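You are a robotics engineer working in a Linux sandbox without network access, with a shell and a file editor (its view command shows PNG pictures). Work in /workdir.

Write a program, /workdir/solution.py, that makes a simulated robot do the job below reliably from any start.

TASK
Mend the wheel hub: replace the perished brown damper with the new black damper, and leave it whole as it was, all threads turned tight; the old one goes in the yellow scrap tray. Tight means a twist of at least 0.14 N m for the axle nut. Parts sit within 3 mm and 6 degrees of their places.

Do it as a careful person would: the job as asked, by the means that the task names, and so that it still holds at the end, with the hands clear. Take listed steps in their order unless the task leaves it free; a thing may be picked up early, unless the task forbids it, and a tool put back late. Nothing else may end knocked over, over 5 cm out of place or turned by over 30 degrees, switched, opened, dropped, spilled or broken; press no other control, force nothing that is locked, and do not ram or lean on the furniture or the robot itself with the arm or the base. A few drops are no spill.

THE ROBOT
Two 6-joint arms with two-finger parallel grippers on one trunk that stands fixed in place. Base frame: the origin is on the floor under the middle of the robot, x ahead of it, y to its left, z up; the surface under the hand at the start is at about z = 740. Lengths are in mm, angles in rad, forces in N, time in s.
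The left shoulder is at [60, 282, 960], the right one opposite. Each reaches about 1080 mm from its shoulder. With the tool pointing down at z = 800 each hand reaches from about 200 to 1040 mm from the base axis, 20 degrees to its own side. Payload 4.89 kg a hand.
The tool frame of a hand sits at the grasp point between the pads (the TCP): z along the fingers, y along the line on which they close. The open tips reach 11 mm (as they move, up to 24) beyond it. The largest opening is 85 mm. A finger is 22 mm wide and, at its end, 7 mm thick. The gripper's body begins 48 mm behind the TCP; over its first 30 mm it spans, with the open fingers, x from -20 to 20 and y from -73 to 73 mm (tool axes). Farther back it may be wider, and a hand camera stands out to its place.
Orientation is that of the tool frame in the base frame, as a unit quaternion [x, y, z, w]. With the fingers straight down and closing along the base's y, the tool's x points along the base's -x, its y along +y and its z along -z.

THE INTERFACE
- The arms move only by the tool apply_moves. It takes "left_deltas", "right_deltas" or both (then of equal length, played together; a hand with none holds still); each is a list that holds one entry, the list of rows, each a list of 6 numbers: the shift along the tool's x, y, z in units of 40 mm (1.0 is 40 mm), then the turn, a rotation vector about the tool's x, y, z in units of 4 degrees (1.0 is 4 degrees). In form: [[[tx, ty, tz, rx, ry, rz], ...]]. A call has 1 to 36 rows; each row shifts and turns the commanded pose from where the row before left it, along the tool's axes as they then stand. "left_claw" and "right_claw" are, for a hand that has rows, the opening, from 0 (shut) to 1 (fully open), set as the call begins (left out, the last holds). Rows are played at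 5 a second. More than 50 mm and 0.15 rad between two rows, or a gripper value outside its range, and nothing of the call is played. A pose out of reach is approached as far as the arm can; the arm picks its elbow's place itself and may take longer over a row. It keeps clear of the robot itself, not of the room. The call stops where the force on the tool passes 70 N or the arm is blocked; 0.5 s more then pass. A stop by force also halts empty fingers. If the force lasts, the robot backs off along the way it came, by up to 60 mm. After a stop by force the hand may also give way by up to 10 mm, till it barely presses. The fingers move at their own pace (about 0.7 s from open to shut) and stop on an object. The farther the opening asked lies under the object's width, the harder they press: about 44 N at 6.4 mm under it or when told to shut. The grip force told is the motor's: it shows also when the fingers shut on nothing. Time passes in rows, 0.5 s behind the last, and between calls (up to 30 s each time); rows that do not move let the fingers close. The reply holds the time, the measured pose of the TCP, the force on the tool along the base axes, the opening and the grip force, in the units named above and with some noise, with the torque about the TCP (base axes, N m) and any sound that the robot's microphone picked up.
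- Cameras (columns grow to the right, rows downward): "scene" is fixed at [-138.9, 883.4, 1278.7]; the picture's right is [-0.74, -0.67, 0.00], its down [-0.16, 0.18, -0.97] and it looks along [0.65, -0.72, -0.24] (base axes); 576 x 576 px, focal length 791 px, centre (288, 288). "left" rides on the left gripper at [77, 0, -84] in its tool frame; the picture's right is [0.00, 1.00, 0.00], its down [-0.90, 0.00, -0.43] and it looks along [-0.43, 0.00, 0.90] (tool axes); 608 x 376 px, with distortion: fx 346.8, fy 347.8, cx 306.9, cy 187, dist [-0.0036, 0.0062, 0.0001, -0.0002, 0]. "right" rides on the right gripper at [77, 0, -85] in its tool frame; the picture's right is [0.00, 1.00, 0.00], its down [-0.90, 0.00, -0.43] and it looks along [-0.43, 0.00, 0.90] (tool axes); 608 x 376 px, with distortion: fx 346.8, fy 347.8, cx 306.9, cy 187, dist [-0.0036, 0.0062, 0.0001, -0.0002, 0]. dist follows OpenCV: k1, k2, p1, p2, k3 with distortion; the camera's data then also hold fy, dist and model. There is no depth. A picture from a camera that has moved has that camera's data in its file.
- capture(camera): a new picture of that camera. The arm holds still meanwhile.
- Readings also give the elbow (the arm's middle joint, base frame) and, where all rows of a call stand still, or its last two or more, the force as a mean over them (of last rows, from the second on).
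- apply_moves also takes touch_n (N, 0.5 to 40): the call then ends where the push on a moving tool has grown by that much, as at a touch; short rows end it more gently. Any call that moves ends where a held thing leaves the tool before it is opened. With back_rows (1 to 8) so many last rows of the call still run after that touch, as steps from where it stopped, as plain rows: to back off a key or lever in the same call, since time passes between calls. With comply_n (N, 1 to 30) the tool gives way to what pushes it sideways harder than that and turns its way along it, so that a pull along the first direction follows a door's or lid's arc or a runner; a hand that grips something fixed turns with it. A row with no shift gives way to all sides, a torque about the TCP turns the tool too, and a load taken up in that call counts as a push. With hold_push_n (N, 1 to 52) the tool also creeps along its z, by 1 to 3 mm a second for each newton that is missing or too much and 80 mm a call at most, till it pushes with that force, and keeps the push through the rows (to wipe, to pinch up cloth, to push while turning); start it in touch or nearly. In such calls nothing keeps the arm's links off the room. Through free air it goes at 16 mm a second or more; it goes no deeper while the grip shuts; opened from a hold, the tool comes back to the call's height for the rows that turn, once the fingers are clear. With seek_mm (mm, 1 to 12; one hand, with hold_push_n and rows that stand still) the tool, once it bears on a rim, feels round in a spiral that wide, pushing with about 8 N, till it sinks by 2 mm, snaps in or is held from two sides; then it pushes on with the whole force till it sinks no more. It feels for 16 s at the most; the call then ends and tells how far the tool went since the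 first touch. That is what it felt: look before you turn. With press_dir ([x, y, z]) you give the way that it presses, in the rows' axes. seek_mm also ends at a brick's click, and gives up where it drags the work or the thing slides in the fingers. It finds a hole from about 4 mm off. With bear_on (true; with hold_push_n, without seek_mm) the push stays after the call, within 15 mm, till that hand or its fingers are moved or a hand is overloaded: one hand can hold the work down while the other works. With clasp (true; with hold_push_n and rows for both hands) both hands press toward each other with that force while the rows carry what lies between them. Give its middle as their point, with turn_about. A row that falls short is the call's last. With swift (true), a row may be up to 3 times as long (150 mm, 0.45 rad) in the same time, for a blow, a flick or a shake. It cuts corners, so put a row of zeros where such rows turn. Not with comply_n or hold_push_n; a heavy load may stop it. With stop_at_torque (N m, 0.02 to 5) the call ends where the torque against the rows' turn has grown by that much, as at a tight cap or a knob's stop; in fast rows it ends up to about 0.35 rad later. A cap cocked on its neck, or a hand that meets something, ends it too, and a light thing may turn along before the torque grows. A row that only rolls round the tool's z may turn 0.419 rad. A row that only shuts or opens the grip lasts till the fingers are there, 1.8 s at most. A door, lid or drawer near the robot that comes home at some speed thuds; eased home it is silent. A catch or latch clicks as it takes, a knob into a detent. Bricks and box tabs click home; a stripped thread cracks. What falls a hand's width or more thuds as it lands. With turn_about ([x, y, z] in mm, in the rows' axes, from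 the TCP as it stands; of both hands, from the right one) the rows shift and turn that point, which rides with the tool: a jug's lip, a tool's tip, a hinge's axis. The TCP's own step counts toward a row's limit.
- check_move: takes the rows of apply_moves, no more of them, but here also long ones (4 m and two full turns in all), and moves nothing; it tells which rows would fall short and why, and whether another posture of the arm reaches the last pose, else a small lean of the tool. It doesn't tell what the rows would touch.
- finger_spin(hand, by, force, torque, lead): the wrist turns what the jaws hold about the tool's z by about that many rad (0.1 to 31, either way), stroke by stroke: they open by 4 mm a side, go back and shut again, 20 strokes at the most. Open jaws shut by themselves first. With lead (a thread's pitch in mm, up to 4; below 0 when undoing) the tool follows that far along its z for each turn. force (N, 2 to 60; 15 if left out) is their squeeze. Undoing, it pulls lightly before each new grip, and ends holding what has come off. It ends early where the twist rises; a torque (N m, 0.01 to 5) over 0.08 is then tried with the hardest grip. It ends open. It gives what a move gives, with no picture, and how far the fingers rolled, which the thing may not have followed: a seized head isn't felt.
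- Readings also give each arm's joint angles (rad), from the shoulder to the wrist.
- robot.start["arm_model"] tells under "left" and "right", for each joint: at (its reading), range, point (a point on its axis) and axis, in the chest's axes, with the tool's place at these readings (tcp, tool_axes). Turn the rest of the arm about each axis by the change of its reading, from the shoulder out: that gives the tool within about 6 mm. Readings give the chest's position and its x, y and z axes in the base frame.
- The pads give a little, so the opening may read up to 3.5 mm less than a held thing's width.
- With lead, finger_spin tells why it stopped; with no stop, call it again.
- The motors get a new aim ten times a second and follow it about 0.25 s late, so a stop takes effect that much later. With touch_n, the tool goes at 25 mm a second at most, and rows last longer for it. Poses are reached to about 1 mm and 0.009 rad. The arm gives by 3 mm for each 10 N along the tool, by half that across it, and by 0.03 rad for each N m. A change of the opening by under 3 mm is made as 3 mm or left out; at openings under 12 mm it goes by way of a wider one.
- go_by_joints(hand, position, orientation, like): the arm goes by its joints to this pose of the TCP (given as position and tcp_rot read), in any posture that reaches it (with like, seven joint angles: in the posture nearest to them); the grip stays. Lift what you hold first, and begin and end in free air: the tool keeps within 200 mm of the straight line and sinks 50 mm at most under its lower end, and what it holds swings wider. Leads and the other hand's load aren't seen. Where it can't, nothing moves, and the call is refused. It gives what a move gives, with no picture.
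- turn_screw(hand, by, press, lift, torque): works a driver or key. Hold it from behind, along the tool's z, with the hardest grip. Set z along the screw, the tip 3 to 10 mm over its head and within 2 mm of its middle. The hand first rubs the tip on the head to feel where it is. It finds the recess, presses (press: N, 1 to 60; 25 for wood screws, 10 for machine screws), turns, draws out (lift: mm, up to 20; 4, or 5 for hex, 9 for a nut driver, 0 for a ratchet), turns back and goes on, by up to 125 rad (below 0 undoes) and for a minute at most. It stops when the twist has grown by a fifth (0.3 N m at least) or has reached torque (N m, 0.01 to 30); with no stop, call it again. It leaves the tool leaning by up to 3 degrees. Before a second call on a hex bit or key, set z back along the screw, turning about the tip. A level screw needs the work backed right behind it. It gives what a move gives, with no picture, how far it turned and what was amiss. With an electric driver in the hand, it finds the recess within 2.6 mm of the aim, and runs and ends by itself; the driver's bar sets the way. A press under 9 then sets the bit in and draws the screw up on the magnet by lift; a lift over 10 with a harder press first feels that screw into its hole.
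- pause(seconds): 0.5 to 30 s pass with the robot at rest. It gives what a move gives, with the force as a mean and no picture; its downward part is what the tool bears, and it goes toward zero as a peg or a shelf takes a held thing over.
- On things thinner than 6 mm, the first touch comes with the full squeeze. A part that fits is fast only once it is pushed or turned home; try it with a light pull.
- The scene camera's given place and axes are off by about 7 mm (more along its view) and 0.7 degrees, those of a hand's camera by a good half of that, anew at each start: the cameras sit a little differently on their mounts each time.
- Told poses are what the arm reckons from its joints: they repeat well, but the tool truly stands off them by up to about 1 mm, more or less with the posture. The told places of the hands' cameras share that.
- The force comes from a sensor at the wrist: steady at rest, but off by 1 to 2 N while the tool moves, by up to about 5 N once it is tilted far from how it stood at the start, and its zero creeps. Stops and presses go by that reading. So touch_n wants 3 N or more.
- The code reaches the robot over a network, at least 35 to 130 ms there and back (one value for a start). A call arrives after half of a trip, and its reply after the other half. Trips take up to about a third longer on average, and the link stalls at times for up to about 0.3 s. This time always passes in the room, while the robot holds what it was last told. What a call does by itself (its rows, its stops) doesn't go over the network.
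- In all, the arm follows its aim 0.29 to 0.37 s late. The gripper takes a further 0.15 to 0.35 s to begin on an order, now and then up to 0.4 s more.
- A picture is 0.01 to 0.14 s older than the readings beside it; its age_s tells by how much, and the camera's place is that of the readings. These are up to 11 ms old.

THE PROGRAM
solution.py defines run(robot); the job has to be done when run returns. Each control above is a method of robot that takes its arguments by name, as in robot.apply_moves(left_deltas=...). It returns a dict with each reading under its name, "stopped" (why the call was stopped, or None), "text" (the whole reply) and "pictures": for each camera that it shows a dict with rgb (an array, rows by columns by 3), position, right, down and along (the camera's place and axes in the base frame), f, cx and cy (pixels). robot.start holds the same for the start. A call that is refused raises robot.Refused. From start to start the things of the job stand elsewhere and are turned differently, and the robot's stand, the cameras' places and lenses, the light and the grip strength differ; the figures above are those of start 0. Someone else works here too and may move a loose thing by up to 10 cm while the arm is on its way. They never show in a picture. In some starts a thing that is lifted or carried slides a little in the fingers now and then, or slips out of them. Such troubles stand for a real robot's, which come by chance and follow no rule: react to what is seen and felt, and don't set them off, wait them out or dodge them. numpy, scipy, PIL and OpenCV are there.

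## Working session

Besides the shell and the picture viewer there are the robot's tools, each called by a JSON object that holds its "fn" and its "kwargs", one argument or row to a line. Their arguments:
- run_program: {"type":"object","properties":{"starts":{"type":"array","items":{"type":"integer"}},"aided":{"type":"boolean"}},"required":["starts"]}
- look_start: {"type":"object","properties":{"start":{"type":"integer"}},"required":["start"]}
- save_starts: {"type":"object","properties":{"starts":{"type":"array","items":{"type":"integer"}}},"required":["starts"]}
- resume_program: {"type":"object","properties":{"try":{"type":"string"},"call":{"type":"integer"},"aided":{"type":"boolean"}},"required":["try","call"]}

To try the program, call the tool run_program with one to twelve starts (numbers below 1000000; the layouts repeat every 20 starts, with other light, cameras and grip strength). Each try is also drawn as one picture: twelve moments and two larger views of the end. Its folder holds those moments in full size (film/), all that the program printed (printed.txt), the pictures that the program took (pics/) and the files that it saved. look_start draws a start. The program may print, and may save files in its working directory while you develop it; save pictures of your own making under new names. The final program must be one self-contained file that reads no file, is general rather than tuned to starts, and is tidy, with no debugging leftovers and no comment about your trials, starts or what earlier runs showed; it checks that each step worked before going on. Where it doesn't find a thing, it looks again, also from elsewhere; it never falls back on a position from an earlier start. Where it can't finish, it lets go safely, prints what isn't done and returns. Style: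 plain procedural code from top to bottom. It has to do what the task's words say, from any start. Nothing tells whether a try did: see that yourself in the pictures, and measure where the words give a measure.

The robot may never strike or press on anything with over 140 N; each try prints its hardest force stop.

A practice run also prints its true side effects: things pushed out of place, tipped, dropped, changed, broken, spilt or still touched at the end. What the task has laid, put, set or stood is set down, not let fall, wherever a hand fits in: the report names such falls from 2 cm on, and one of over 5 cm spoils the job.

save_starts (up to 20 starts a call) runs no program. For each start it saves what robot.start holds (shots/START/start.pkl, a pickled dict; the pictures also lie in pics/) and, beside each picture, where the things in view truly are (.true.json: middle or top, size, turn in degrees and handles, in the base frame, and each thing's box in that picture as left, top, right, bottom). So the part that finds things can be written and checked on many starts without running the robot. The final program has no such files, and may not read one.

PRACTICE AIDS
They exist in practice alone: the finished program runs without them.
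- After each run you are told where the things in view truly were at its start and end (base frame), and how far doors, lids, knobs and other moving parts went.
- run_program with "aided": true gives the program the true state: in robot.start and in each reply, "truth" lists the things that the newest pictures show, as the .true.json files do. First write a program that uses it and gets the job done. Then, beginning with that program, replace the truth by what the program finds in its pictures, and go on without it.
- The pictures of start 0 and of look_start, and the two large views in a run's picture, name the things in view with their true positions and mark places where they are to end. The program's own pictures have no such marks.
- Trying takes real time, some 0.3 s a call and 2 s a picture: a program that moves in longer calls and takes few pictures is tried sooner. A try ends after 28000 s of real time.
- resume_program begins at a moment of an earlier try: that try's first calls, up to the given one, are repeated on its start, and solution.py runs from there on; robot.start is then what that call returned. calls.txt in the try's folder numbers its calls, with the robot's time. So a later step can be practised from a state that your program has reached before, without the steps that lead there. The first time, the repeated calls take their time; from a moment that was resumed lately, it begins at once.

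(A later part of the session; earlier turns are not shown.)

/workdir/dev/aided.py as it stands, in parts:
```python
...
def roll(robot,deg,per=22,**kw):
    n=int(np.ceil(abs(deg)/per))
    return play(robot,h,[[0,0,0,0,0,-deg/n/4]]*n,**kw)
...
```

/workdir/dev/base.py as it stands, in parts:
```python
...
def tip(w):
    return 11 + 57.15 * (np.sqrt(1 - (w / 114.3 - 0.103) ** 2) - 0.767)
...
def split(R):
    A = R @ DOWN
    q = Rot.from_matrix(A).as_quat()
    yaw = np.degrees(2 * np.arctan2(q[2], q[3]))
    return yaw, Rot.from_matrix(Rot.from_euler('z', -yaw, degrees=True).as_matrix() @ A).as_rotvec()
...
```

```bash
cd /workdir; cp solution.py dev/aided_full.py
for d in runs/010_*; do echo $d; grep -E "^(new|old) |Error" $d/printed.txt | sed -E 's/F\[[^]]*\] //' | grep -v -E "^(old|new) (at|across)" | cut -c1-150 | tail -n 11 | grep -E "high|look|grip|over|touch|open"; done; python3 - <<'EOF'
import re,glob,numpy as np
for f in sorted(glob.glob('/workdir/runs/010_*/printed.txt')):
    g=None
    for l in open(f):
        m=re.match(r'(\w+) (\w+) .*tilt(\d+) inhand\[(.*)\] dyaw(-?\d+)',l)
        if not m: continue
        v=np.array([float(x) for x in m[4].split()]+[float(m[3]),float(m[5])])
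        if m[2]=='grip': g=v;n=m[1]
        if m[2] in('lifted','across','over') and n==m[1]:
            d=v-g; d[4]=(d[4]+30)%60-30
            if abs(d).max()>1.5: print(f[14:25],m[1],m[2],d)
EOF
grep -h undo runs/010_*/printed.txt | tr '\n' ' '
```

```text
runs/010_start1
old over t231 p[514.6  25.1 829.8] w50.0 g23 | T[515.0, 17.0, 803.0] y93 tilt3 inhand[-8. -0. 27.] dyaw179 
new high t242 p[302.9 101.8 961.7] w62.6 g0 | T[309.0, 96.0, 753.0] y145 tilt0 inhand[ -9.  -2. 209.] dyaw-180 
new look t244 p[301.8 100.2 849.2] w62.6 g0 | T[309.0, 96.0, 753.0] y145 tilt0 inhand[-9.  2. 96.] dyaw-180 
new grip t248 p[303.3 100.2 779.1] w50.0 g23 | T[310.0, 96.0, 753.0] y145 tilt0 inhand[-8.  0. 26.] dyaw-180 
new over t255 p[486.1 159.5 874.9] w50.0 g23 | T[486.0, 167.0, 849.0] y-90 tilt0 inhand[-7.  0. 26.] dyaw-180 
new touch t260 p[487.8 159.1 841.1] w50.0 g23 | T[488.0, 167.0, 815.0] y-90 tilt0 inhand[-8. -0. 26.] dyaw-180  the force on the tool changed
new open t261 p[487.8 159.2 841.2] w62.6 g0 | T[488.0, 167.0, 815.0] y-90 tilt0 inhand[-8. -0. 26.] dyaw-180 
runs/010_start13
old over t218 p[304.5 -15.1 828.8] w49.6 g25 | T[312.0, -18.0, 803.0] y153 tilt0 inhand[-8.  1. 26.] dyaw-180 
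new high t228 p[287.1 209.2 959.9] w62.4 g0 | T[280.0, 213.0, 753.0] y-27 tilt0 inhand[  9.   0. 207.] dyaw0 
new look t229 p[286.6 209.5 848.5] w62.4 g0 | T[280.0, 213.0, 753.0] y-27 tilt0 inhand[ 7.  0. 96.] dyaw-0 
new grip t233 p[287.9 209.4 779.5] w49.6 g26 | T[280.0, 214.0, 753.0] y-27 tilt0 inhand[ 9.  0. 26.] dyaw-0 
new over t238 p[436.8 209.  874.6] w49.6 g26 | T[437.0, 219.0, 848.0] y-89 tilt1 inhand[10.  0. 27.] dyaw1 
new touch t243 p[437.3 206.7 841.7] w49.6 g26 | T[438.0, 217.0, 815.0] y-91 tilt0 inhand[10.  0. 27.] dyaw0  the force on the tool changed
new open t244 p[437.3 206.7 841.7] w62.4 g0 | T[437.0, 217.0, 815.0] y-91 tilt0 inhand[10. -1. 27.] dyaw0 
runs/010_start14
old over t210 p[ 777.1 -195.8  828.6] w49.5 g24 | T[790.0, -199.0, 804.0] y-179 tilt13 inhand[-8.  1. 27.] dyaw-179 
new high t220 p[588.6 -87.  960.1] w62.4 g0 | T[596.0, -85.0, 753.0] y-164 tilt0 inhand[ -7.   1. 207.] dyaw-180 
new look t222 p[587.8 -87.2 848.7] w62.4 g0 | T[596.0, -85.0, 753.0] y-164 tilt0 inhand[-9. -0. 96.] dyaw-180 
new grip t225 p[588.7 -86.9 779.8] w49.5 g25 | T[596.0, -85.0, 753.0] y-164 tilt0 inhand[-8. -0. 27.] dyaw-180 
new over t231 p[737.    9.2 874.5] w49.5 g25 | T[737.0, 17.0, 847.0] y-90 tilt0 inhand[-8. -0. 28.] dyaw-180 
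new touch t236 p[736.7   9.5 841.9] w49.5 g25 | T[736.0, 17.0, 815.0] y-89 tilt0 inhand[-7.  1. 27.] dyaw-179  the force on the tool changed
new open t238 p[736.7   9.6 841.9] w62.4 g0 | T[737.0, 17.0, 815.0] y-89 tilt0 inhand[-7. -0. 27.] dyaw-179 
runs/010_start2
old over t209 p[459.4 136.4 828.7] w49.1 g41 | T[467.0, 135.0, 802.0] y177 tilt3 inhand[-8. -1. 27.] dyaw179 
new high t219 p[283.6 217.6 959.8] w61.6 g0 | T[287.0, 210.0, 753.0] y114 tilt0 inhand[ -8.  -0. 207.] dyaw-180 
new look t220 p[283.5 217.5 849.4] w61.6 g0 | T[287.0, 210.0, 753.0] y114 tilt0 inhand[-8.  1. 96.] dyaw-180 
new grip t224 p[284.2 217.3 779.6] w49.1 g40 | T[287.0, 210.0, 753.0] y114 tilt0 inhand[-8. -1. 27.] dyaw180 
new over t232 p[436.2 258.4 873.6] w49.1 g40 | T[437.0, 266.0, 846.0] y-95 tilt1 inhand[-8. -1. 28.] dyaw175 
new touch t237 p[436.4 259.2 842.2] w49.1 g39 | T[437.0, 267.0, 815.0] y-90 tilt1 inhand[-8. -1. 27.] dyaw174  the force on the tool changed
new open t239 p[436.3 259.2 842.2] w62.4 g0 | T[436.0, 267.0, 815.0] y-90 tilt0 inhand[-8. -0. 27.] dyaw174 
runs/010_start3
old over t215 p[576.9   5.2 828.6] w49.5 g26 | T[584.0, 6.0, 802.0] y180 tilt0 inhand[-7.  1. 27.] dyaw-180 
new high t228 p[380.8 119.  961.1] w62.4 g0 | T[373.0, 115.0, 753.0] y30 tilt0 inhand[ -9.   0. 208.] dyaw180 
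new look t230 p[379.4 118.8 849.3] w62.4 g0 | T[373.0, 115.0, 753.0] y30 tilt0 inhand[-7. -0. 96.] dyaw180 
new grip t233 p[379.8 118.7 779.6] w49.5 g27 | T[372.0, 115.0, 753.0] y30 tilt0 inhand[-9. -1. 27.] dyaw180 
new over t243 p[536.6 209.3 874.4] w49.5 g27 | T[536.0, 218.0, 848.0] y-90 tilt0 inhand[-9.  1. 26.] dyaw-180 
new touch t248 p[538.2 208.2 841.6] w49.5 g27 | T[538.0, 217.0, 815.0] y-90 tilt0 inhand[-9.  0. 27.] dyaw-180  the force on the tool changed
new open t249 p[538.2 208.2 841.6] w62.4 g0 | T[537.0, 217.0, 815.0] y-90 tilt0 inhand[-9.  1. 27.] dyaw-180 
runs/010_start9
old over t191 p[ 794.9 -181.5  828.9] w49.6 g32 | T[806.0, -190.0, 804.0] y134 tilt14 inhand[-7.  1. 28.] dyaw-180 
new high t200 p[ 582.9 -183.7  960. ] w62.0 g0 | T[591.0, -185.0, 753.0] y173 tilt0 inhand[ -7.  -2. 207.] dyaw180 
new look t202 p[ 582.5 -184.4  849.4] w62.0 g0 | T[591.0, -185.0, 753.0] y173 tilt0 inhand[-9.  1. 96.] dyaw180 
new grip t205 p[ 583.  -183.3  779.3] w49.6 g31 | T[591.0, -184.0, 753.0] y173 tilt0 inhand[-8.  0. 26.] dyaw-180 
new over t211 p[787.6 -40.9 874.3] w49.6 g32 | T[788.0, -32.0, 848.0] y-90 tilt0 inhand[-9. -0. 26.] dyaw180 
new touch t216 p[786.  -41.3 841.2] w49.6 g32 | T[787.0, -33.0, 815.0] y-91 tilt0 inhand[-8. -1. 26.] dyaw179  the force on the tool changed
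new open t217 p[786.  -41.3 841.2] w62.0 g0 | T[787.0, -33.0, 815.0] y-91 tilt0 inhand[-8. -1. 26.] dyaw179 
010_start1/ spacer over [ 1. -0.  0.  0.  5.]
010_start1/ old across [0. 0. 1. 3. 0.]
010_start1/ old over [ 0.  0.  1.  3. -1.]
010_start1/ washer lifted [  2.  -2. 117.   0.  19.]
010_start13 nut lifted [-2. -2.  1.  0.  0.]
010_start13 new across [2. 0. 0. 1. 1.]
010_start13 carrier across [-2.  0.  1.  0.  0.]
010_start13 carrier over [-2.  0.  0.  0.  0.]
010_start14 old across [ 0.  0.  0. 14.  1.]
010_start14 old over [ 1.  1.  1. 13.  1.]
010_start14 washer over [-1.  2.  0.  1.  0.]
010_start2/ spacer over [-0.  0.  0.  0. -7.]
010_start2/ carrier across [0. 0. 6. 0. 0.]
010_start2/ carrier over [-1.  0.  6.  0.  0.]
010_start2/ old across [ 0.  0.  0.  3. -2.]
010_start2/ old over [ 0. -1.  1.  3. -1.]
010_start2/ new across [ 1.  0.  0.  1. -5.]
010_start2/ new over [ 0.  0.  1.  1. -5.]
010_start3/ spacer across [ 0. -1.  0.  0.  5.]
010_start3/ spacer over [ 0. -1.  0.  1.  5.]
010_start3/ carrier across [ 0. -2.  0.  0.  0.]
010_start3/ new over [ 0.  2. -1.  0.  0.]
010_start9/ nut lifted [ 1. -0.  2.  0.  0.]
010_start9/ nut across [1. 1. 2. 1. 0.]
010_start9/ nut over [1. 2. 1. 0. 0.]
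010_start9/ old across [ 1.  0.  0. 14.  0.]
010_start9/ old over [ 1.  1.  1. 14.  0.]
undo [-0.06, 0.09, -0.05] undo [0.0, 0.03, -0.1] undo [-0.11, 0.0, -0.07] undo [0.03, -0.04, -0.12] undo [-0.12, 0.02, -0.06] undo [0.0, 0.03, -0.08] undo [-0.01, 0.12, -0.09] undo [-0.04, 0.11, -0.07] undo [-0.04, 0.02, -0.05] undo [-0.03, -0.01, -0.09] undo [0.04, -0.09, -0.03] undo [0.07, 0.06, -0.07] undo [-0.07, 0.03, -0.11] undo [-0.04, 0.01, -0.1] undo [-0.02, 0.09, -0.08] undo [-0.03, 0.05, -0.07] undo [-0.05, 0.09, -0.11] undo [0.0, 0.04, -0.05] 
```

```bash
cd /workdir; cat > dev/data.py <<'EOF'
import glob, json, pickle, numpy as np
from PIL import Image
FULL={'nut':'axle nut','washer':'thick washer','spacer':'axle spacer','cover':'dust cover','carrier':'sprocket carrier','old':'perished brown damper','new':'black damper','tray':'yellow scrap tray'}
def loadpic(f):
    d=json.load(open(f[:-4]+'.json')); d={k:(np.array(v) if isinstance(v,list) else v) for k,v in d.items()}
    d['rgb']=np.array(Image.open(f).convert('RGB')); return d
def load(run):
    L=pickle.load(open(glob.glob(run+'/**/log.pkl',recursive=True)[0],'rb'))
    fs=sorted(glob.glob(run+'/pics/*_left.png'),key=lambda f:int(f.split('/')[-1].split('_')[0]))[1:]
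    assert len(fs)==len(L),(len(fs),len(L))
    for e,f in zip(L,fs): e['file']=f
    return L
def T(e,name):
    L=[t for t in e['truth'] if t['name']==FULL[name]]
    return L[0] if L else None
EOF
cat > /tmp/t.py <<'EOF'
import sys; sys.path.insert(0,'/workdir/dev')
from data import *
import cv2
from scipy.spatial.transform import Rotation as Rot
from scipy.optimize import least_squares
run='/workdir/runs/010_start3'; L=load(run)
print([(i,e['tag']) for i,e in enumerate(L)][:32])
for s in range(20):
    d=pickle.load(open(f'/workdir/shots/{s}/start.pkl','rb')); p=d['pictures']['left']; R=Rot.from_quat(d['left_tcp_rot']).as_matrix()
    if s%3==0: print(s,(R.T@(p['position']-d['left_position'])).round(1),(R.T@p['along']).round(3),p['f'],p['fy'],p['cx'],p['cy'],p['dist'],p['model'],p['rgb'].shape)
ims=[cv2.resize(loadpic(L[i]['file'])['rgb'],None,fx=1,fy=1) for i in range(6)]
Image.fromarray(np.vstack([np.hstack(ims[:3]),np.hstack(ims[3:])])).save('/tmp/m.png')
EOF
python3 /tmp/t.py
```

```text
[(0, 'survey'), (1, 'cal'), (2, 'cal'), (3, 'cal'), (4, 'cal'), (5, 'held nut'), (6, 'parked nut'), (7, 'high washer'), (8, 'at washer'), (9, 'held washer'), (10, 'parked washer'), (11, 'high spacer'), (12, 'at spacer'), (13, 'held spacer'), (14, 'parked spacer'), (15, 'high cover'), (16, 'at cover'), (17, 'held cover'), (18, 'parked cover'), (19, 'high carrier'), (20, 'look carrier'), (21, 'at carrier'), (22, 'held carrier'), (23, 'parked carrier'), (24, 'open'), (25, 'high old'), (26, 'look old'), (27, 'at old'), (28, 'held old'), (29, 'binned'), (30, 'high new'), (31, 'look new')]
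0 [ 76.3  -0.  -84.1] [-0.432  0.002  0.902] 346.8 347.8 306.9 187.0 [-0.0036  0.0062  0.0001 -0.0002  0.    ] radial (376, 608, 3)
3 [ 76.4  -0.8 -84.4] [-0.428  0.     0.904] 346.8 347.8 306.9 187.0 [-0.0036  0.0062  0.0001 -0.0002  0.    ] radial (376, 608, 3)
6 [ 76.2   0.5 -84.2] [-0.431 -0.     0.902] 346.8 347.8 306.9 187.0 [-0.0036  0.0062  0.0001 -0.0002  0.    ] radial (376, 608, 3)
9 [ 77.6  -0.4 -84.4] [-0.43   0.001  0.903] 346.8 347.8 306.9 187.0 [-0.0036  0.0062  0.0001 -0.0002  0.    ] radial (376, 608, 3)
12 [ 76.8   1.4 -84.3] [-0.429  0.     0.903] 346.8 347.8 306.9 187.0 [-0.0036  0.0062  0.0001 -0.0002  0.    ] radial (376, 608, 3)
15 [ 75.4   0.  -84.3] [-0.43  -0.     0.903] 346.8 347.8 306.9 187.0 [-0.0036  0.0062  0.0001 -0.0002  0.    ] radial (376, 608, 3)
18 [ 76.3  -1.  -84.5] [-0.429 -0.001  0.903] 346.8 347.8 306.9 187.0 [-0.0036  0.0062  0.0001 -0.0002  0.    ] radial (376, 608, 3)
```

View /tmp/m.png

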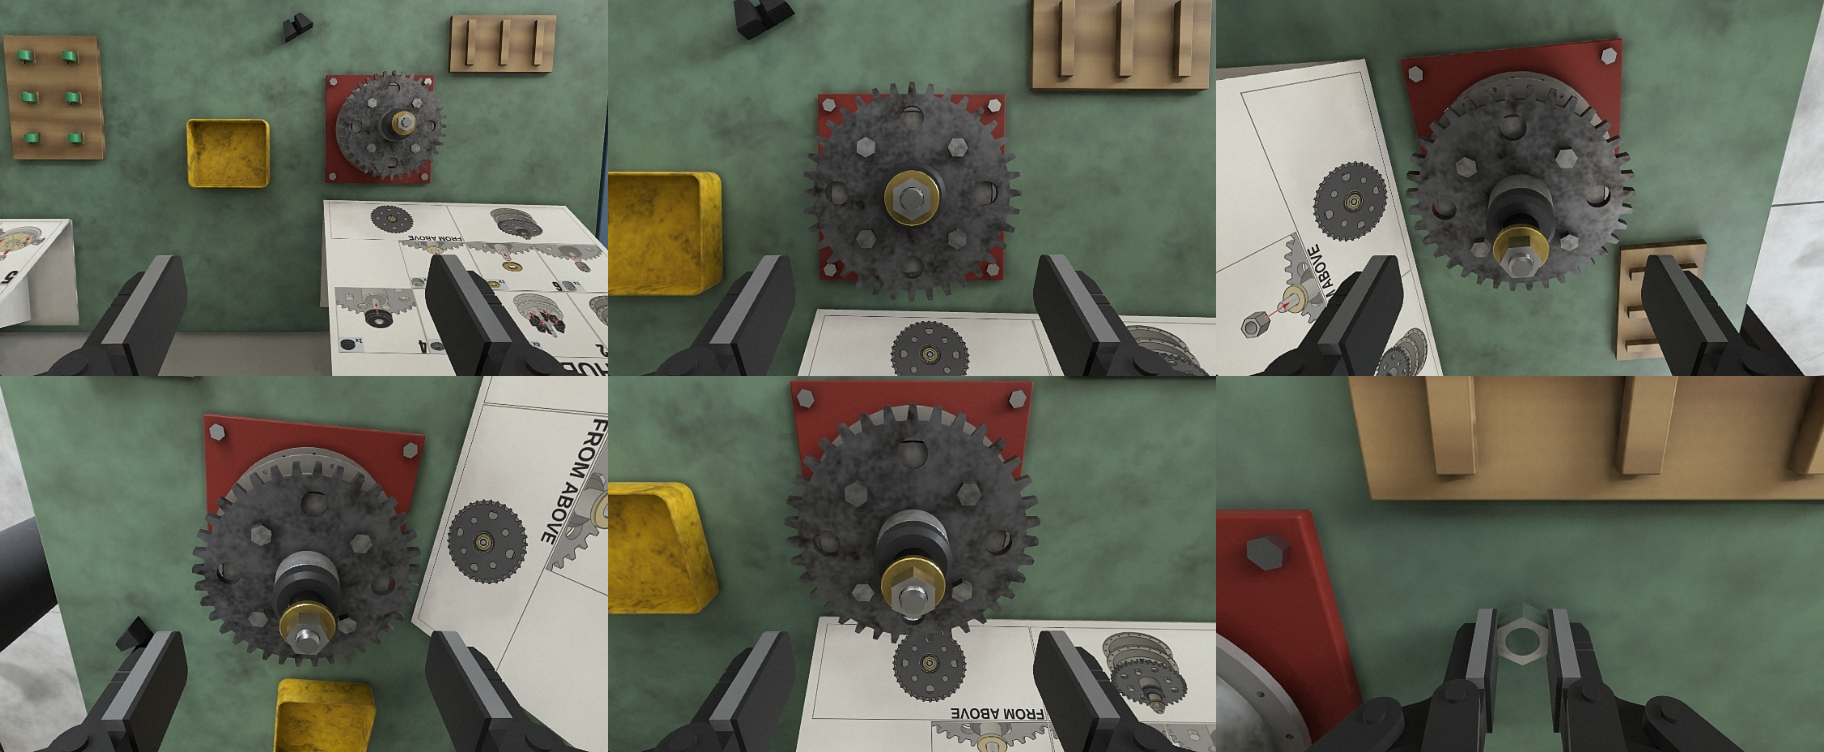

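```bash
cd /workdir; mkdir -p dev/src; cat > dev/src/20_camera.py <<'EOF'
# ---------------------------------------------------------------- cameras and edge fitting

def camera(pic, offset=None):
    """Place and axes of a picture's camera, corrected for how the left camera sits on its mount."""
    axes = np.array([pic['right'], pic['down'], pic['along']], float).T
    if offset is None:
        offset = mount if pic['name'] == 'left' else np.zeros(6)
    return np.array(pic['position']) + axes @ offset[:3], axes @ turn_by(offset[3:])


def project(pic, points, offset=None):
    place, axes = camera(pic, offset)
    q = (points - place) @ axes
    depth = np.maximum(q[..., 2], 1.0)
    x, y = np.clip(q[..., 0] / depth, -2, 2), np.clip(q[..., 1] / depth, -2, 2)
    k1, k2, p1, p2, k3 = pic.get('dist', np.zeros(5))
    r2 = x * x + y * y
    gain = 1 + r2 * (k1 + r2 * (k2 + r2 * k3))
    u = x * gain + 2 * p1 * x * y + p2 * (r2 + 2 * x * x)
    v = y * gain + 2 * p2 * x * y + p1 * (r2 + 2 * y * y)
    return np.stack([pic['f'] * u + pic['cx'], pic.get('fy', pic['f']) * v + pic['cy']], -1)


def sample(image, uv):
    """The image's values at any array of pixel places; zero outside the image."""
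    flat = uv.reshape(-1, 2).astype(np.float32)
    block = np.resize(flat, (len(flat) // 512 + 1, 512, 2))
    values = cv2.remap(image, block, None, cv2.INTER_LINEAR)
    return values.reshape((-1,) + image.shape[2:])[:len(flat)].reshape(uv.shape[:-1] + image.shape[2:])


def prepare(pic, name):
    """Adds to a picture the mask of what the fingers leave free, and masks of the colours."""
    pic = dict(pic, name=name)
    image = cv2.GaussianBlur(np.asarray(pic['rgb'], np.float32), (0, 0), 0.7)
    seen = np.zeros(image.shape[:2], np.float32)
    seen[3:-3, 3:-3] = 1
    if name != 'scene':
        tcp, axes = pose(name)
        half, end = now[name + '_gripper_width'] / 2, tip(now[name + '_gripper_width'])
        m = 0.7 if name == 'left' and mount.any() else 6.0
        for side in (-1, 1):
            for x, y0, y1, z0, z1 in ((11, half, half + 8, end - 38, end), (11, half, half + 14, end - 42, end - 7),
                                      (20, half - 2, 72, -60, end - 38)):
                box = np.array([[a, side * b, c] for a in (-x - m, x + m) for b in (y0 - m, y1 + m)
                                for c in (z0, z1 + m)])
                hull = cv2.convexHull(project(pic, tcp + box @ axes.T).round().astype(np.int32))
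                cv2.fillConvexPoly(seen, hull, 0)
    r, g, b = np.moveaxis(np.log(cv2.GaussianBlur(image, (0, 0), 0.8) + 6), -1, 0)
    bench = (g - r > 0.05) & (g - b > 0.05) & (seen > 0)
    if bench.sum() < 500:
        bench = seen > 0
    tint, light = max(np.median((g - r)[bench]), 0.1), np.median(g[bench])
    colours = {
        'green': (g - r > max(0.35 * tint, tint - 0.17)) & (g - b > 0),
        'red': (r - g > 0.5) & (g - b < 0.35),
        'yellow': (g - b > 0.4) & (r - g > -0.05) & (r - g < 0.6 * (g - b)),
    }
    colours['grey'] = ~colours['green'] & (r - g < 0.3) & (np.abs(g - b) < 0.3)
    colours['black'] = colours['grey'] & (g < light - 0.35)
    pic.update({key: mask * seen for key, mask in colours.items()}, image=image, seen=seen)
    return pic


def hidden(points, eye, solids):
    """Which points lie behind one of the convex upright solids, seen from the eye."""
    out = np.zeros(len(points), bool)
    for outline, z0, z1 in solids:
        side = np.roll(outline, -1, 0) - outline
        normals = np.c_[side[:, 1], -side[:, 0], np.zeros(len(side))] / np.linalg.norm(side, axis=1)[:, None]
        bounds = np.r_[(normals[:, :2] * outline).sum(1), z1, -z0] - 0.15
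        normals = np.r_[normals, [[0, 0, 1], [0, 0, -1]]]
        rate = (eye - points) @ normals.T + 1e-9
        t = (bounds - points @ normals.T) / rate
        out |= np.where(rate < 0, t, 0).max(1) < np.where(rate > 0, t, 1).min(1)
    return out


def visible_edges(pic, model, place, axes, offset=None):
    """The model's edge points that the picture can show, their pixels and their normals there."""
    points, tangents = model['edges'][:, :3], model['edges'][:, 3:]
    uv = project(pic, place + points @ axes.T, offset)
    along = project(pic, place + (points + 0.2 * tangents) @ axes.T, offset) - uv
    normal = along[:, ::-1] * [1, -1] / (np.linalg.norm(along, axis=1)[:, None] + 1e-9)
    eye = (camera(pic, offset)[0] - place) @ axes
    keep = (sample(pic['seen'], uv) > 0.99) & ~hidden(points, eye, model['solids'])
    return points[keep], uv[keep], normal[keep]


def match_edges(pic, uv, normal, reach):
    """For each point, how far along its normal the best edge of the picture lies, and how clear it is."""
    steps = np.arange(-reach - 1.5, reach + 1.6, 0.5)
    line = uv[:, None] + steps[:, None] * normal[:, None]
    profile = sample(pic['image'], line)
    profile = profile / (profile.mean((1, 2), keepdims=True) + 15)
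    change = np.linalg.norm((profile[:, 4:] - profile[:, :-4]) @ OPPONENT, axis=2)
    free = sample(pic['seen'], line) > 0.99
    change *= free[:, 4:] & free[:, :-4]
    a, b, c = change[:, :-2], change[:, 1:-1], change[:, 2:]
    steps = steps[3:-3]
    merit = np.sqrt(b) * ((b >= a) & (b >= c) & (a > 0) & (c > 0)) * np.exp(-0.5 * (steps / reach) ** 2)
    best = np.arange(len(uv)), merit.argmax(1)
    a, b, c = a[best], b[best], c[best]
    shift = steps[best[1]] + 0.25 * np.clip((c - a) / (2 * b - a - c + 1e-6), -1, 1)
    return shift, np.clip((b - 0.03) / 0.1, 0, 1) * (merit[best] > 0)


def fit(pics, model, posed, guess, spread, reaches):
    """Moves the values until the model's edges lie on those of the pictures.

    posed(values) gives the model's place, its axes and the camera's offset; spread tells how far each
    value may lie from its guess. Returns the values and the share of the edges that were met."""
    guess, spread = np.array(guess, float), np.array(spread, float)
    values, share = guess.copy(), 0.0
    for reach in reaches:
        slopes, gaps, met = [np.diag(1 / spread)], [(guess - values) / spread], []
        place, axes, offset = posed(values)
        nudged = [posed(values + 0.01 * unit) for unit in np.eye(len(values))]
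        for pic in pics:
            points, uv, normal = visible_edges(pic, model, place, axes, offset)
            if len(points) < 12:
                continue
            shift, clear = match_edges(pic, uv, normal, reach)
            weight = np.sqrt(clear / (1 + (3 * shift / reach) ** 2) ** 2)
            slope = np.array([((project(pic, p + points @ a.T, o) - uv) * normal).sum(1) for p, a, o in nudged])
            slopes.append(100 * slope.T * weight[:, None])
            gaps.append(shift * weight)
            met.extend(clear * (np.abs(shift) < 1.2))
        if not met:
            return values, 0.0
        values += np.linalg.lstsq(np.vstack(slopes), np.concatenate(gaps), rcond=None)[0]
        share = float(np.mean(met))
    return values, share


EOF
cat > /tmp/pre.py <<'EOF'
import sys; sys.path.insert(0,'/workdir/dev')
from data import *
import cv2
from scipy.spatial.transform import Rotation
now={}; mount=np.zeros(6)
OPPONENT=np.array([[0.33,0.33,0.33],[1.2,-1.2,0],[0.4,0.4,-0.8]],np.float32).T
def turn_by(v): return Rotation.from_rotvec(np.radians(v)).as_matrix()
def tip(w): return 11 + 57.15 * (np.sqrt(1 - (w / 114.3 - 0.103) ** 2) - 0.767)
def pose(h='left'): return np.array(now[h+'_position'],float), Rotation.from_quat(now[h+'_tcp_rot']).as_matrix()
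def ring(r,n=32,centre=(0,0),phase=0):
    a=np.radians(phase+np.arange(n)*360/n); return np.array(centre)+r*np.c_[np.cos(a),np.sin(a)]
def rim(outline,z,step=1.5):
    out=[]
    for a,b in zip(outline,np.roll(outline,-1,0)):
        l=np.linalg.norm(b-a); n=max(1,round(l/step))
        out+=[[*(a+(b-a)*(i+.5)/n),z,*((b-a)/l),0] for i in range(n)]
    return np.array(out)
exec(open('/workdir/dev/src/20_camera.py').read())
def getpic(e):
    now.update(left_position=e['p'],left_tcp_rot=Rotation.from_matrix(e['R']).as_quat(),left_gripper_width=e['w'])
    return prepare(loadpic(e['file']),'left')
EOF
cat > /tmp/t.py <<'EOF'
exec(open('/tmp/pre.py').read())
def hubm(hs=85,zt=748,rw=15):
    sq=ring(hs*2**.5,4,phase=45)
    return dict(edges=np.vstack([rim(sq,zt,3),rim(ring(rw,64),895)]),solids=[(ring(78),760,842),(ring(11),895,905),(ring(6),895,910)])
for run in sorted(glob.glob('/workdir/runs/010_*')):
    L=load(run); mount[:]=0
    pics=[getpic(e) for e in L[1:5]]; hub=np.array(T(L[1],'nut')['centre'][:2])
    posed=lambda v:(np.array([v[0],v[1],0]),turn_by([0,0,v[2]]),v[3:])
    v,s=fit(pics,hubm(),posed,[*(hub+[3,-3]),2,0,0,0,0,0,0],[10,10,5,3,3,3,.4,.4,.4],[16,16,12,12,8,8,5,5,3,3,2,2,2])
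    print(run[-8:],(v-np.r_[hub,np.zeros(7)]).round(2),round(s,2))
    if run.endswith('t3'):
        mount[:]=v[3:]
        def ortho(i,c,z,r,k=700,g=0.7):
            a=np.linspace(-r,r,k); X,Y=np.meshgrid(a,a,indexing='ij')
            im=sample(getpic(L[i])['rgb'],project(getpic(L[i]),np.stack([X+c[0],Y+c[1],X*0+z],-1)))
            im=(255*(im/255.)**g).astype(np.uint8)
            for t in np.arange(-100,101,10):
                j=int(round((t+r)/2/r*(k-1)))
                if 0<=j<k: im[j,::4]=(0,255,255) if t else (255,0,0); im[::4,j]=(0,255,255) if t else (255,0,0)
            return im
        ims=[ortho(1,hub,839,90),ortho(24,hub,748,90),ortho(24,hub,828,60),ortho(20,hub,839,90),ortho(20,hub,861,30),ortho(18,T(L[18],'cover')['centre'],752,30,g=.45)]
        Image.fromarray(np.vstack([np.hstack(ims[:3]),np.hstack(ims[3:])])).save('/tmp/m.png')
EOF
python3 /tmp/t.py
```

```text
0_start1 [ 0.19  0.39 -0.27 -1.89 -1.4   0.35 -0.71  0.68  0.56] 0.78
_start13 [ 0.26  0.09  3.71 -1.78  7.23  2.13  1.71  0.53  0.24] 0.48
_start14 [ 1.73 -8.09  2.2  -4.63  0.33  0.13  0.26  0.15  0.25] 0.27
0_start2 [ 1.59  1.34 -0.07 -2.07 -1.15  1.35 -0.85  0.71  0.5 ] 0.71
0_start3 [ 0.69 -1.   -0.4  -2.11 -4.8   4.31 -1.31  1.07  0.75] 0.71
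0_start9 [-1.27 -1.07 -0.26  2.79 -2.24  6.34 -0.77 -0.97  0.22] 0.76
```

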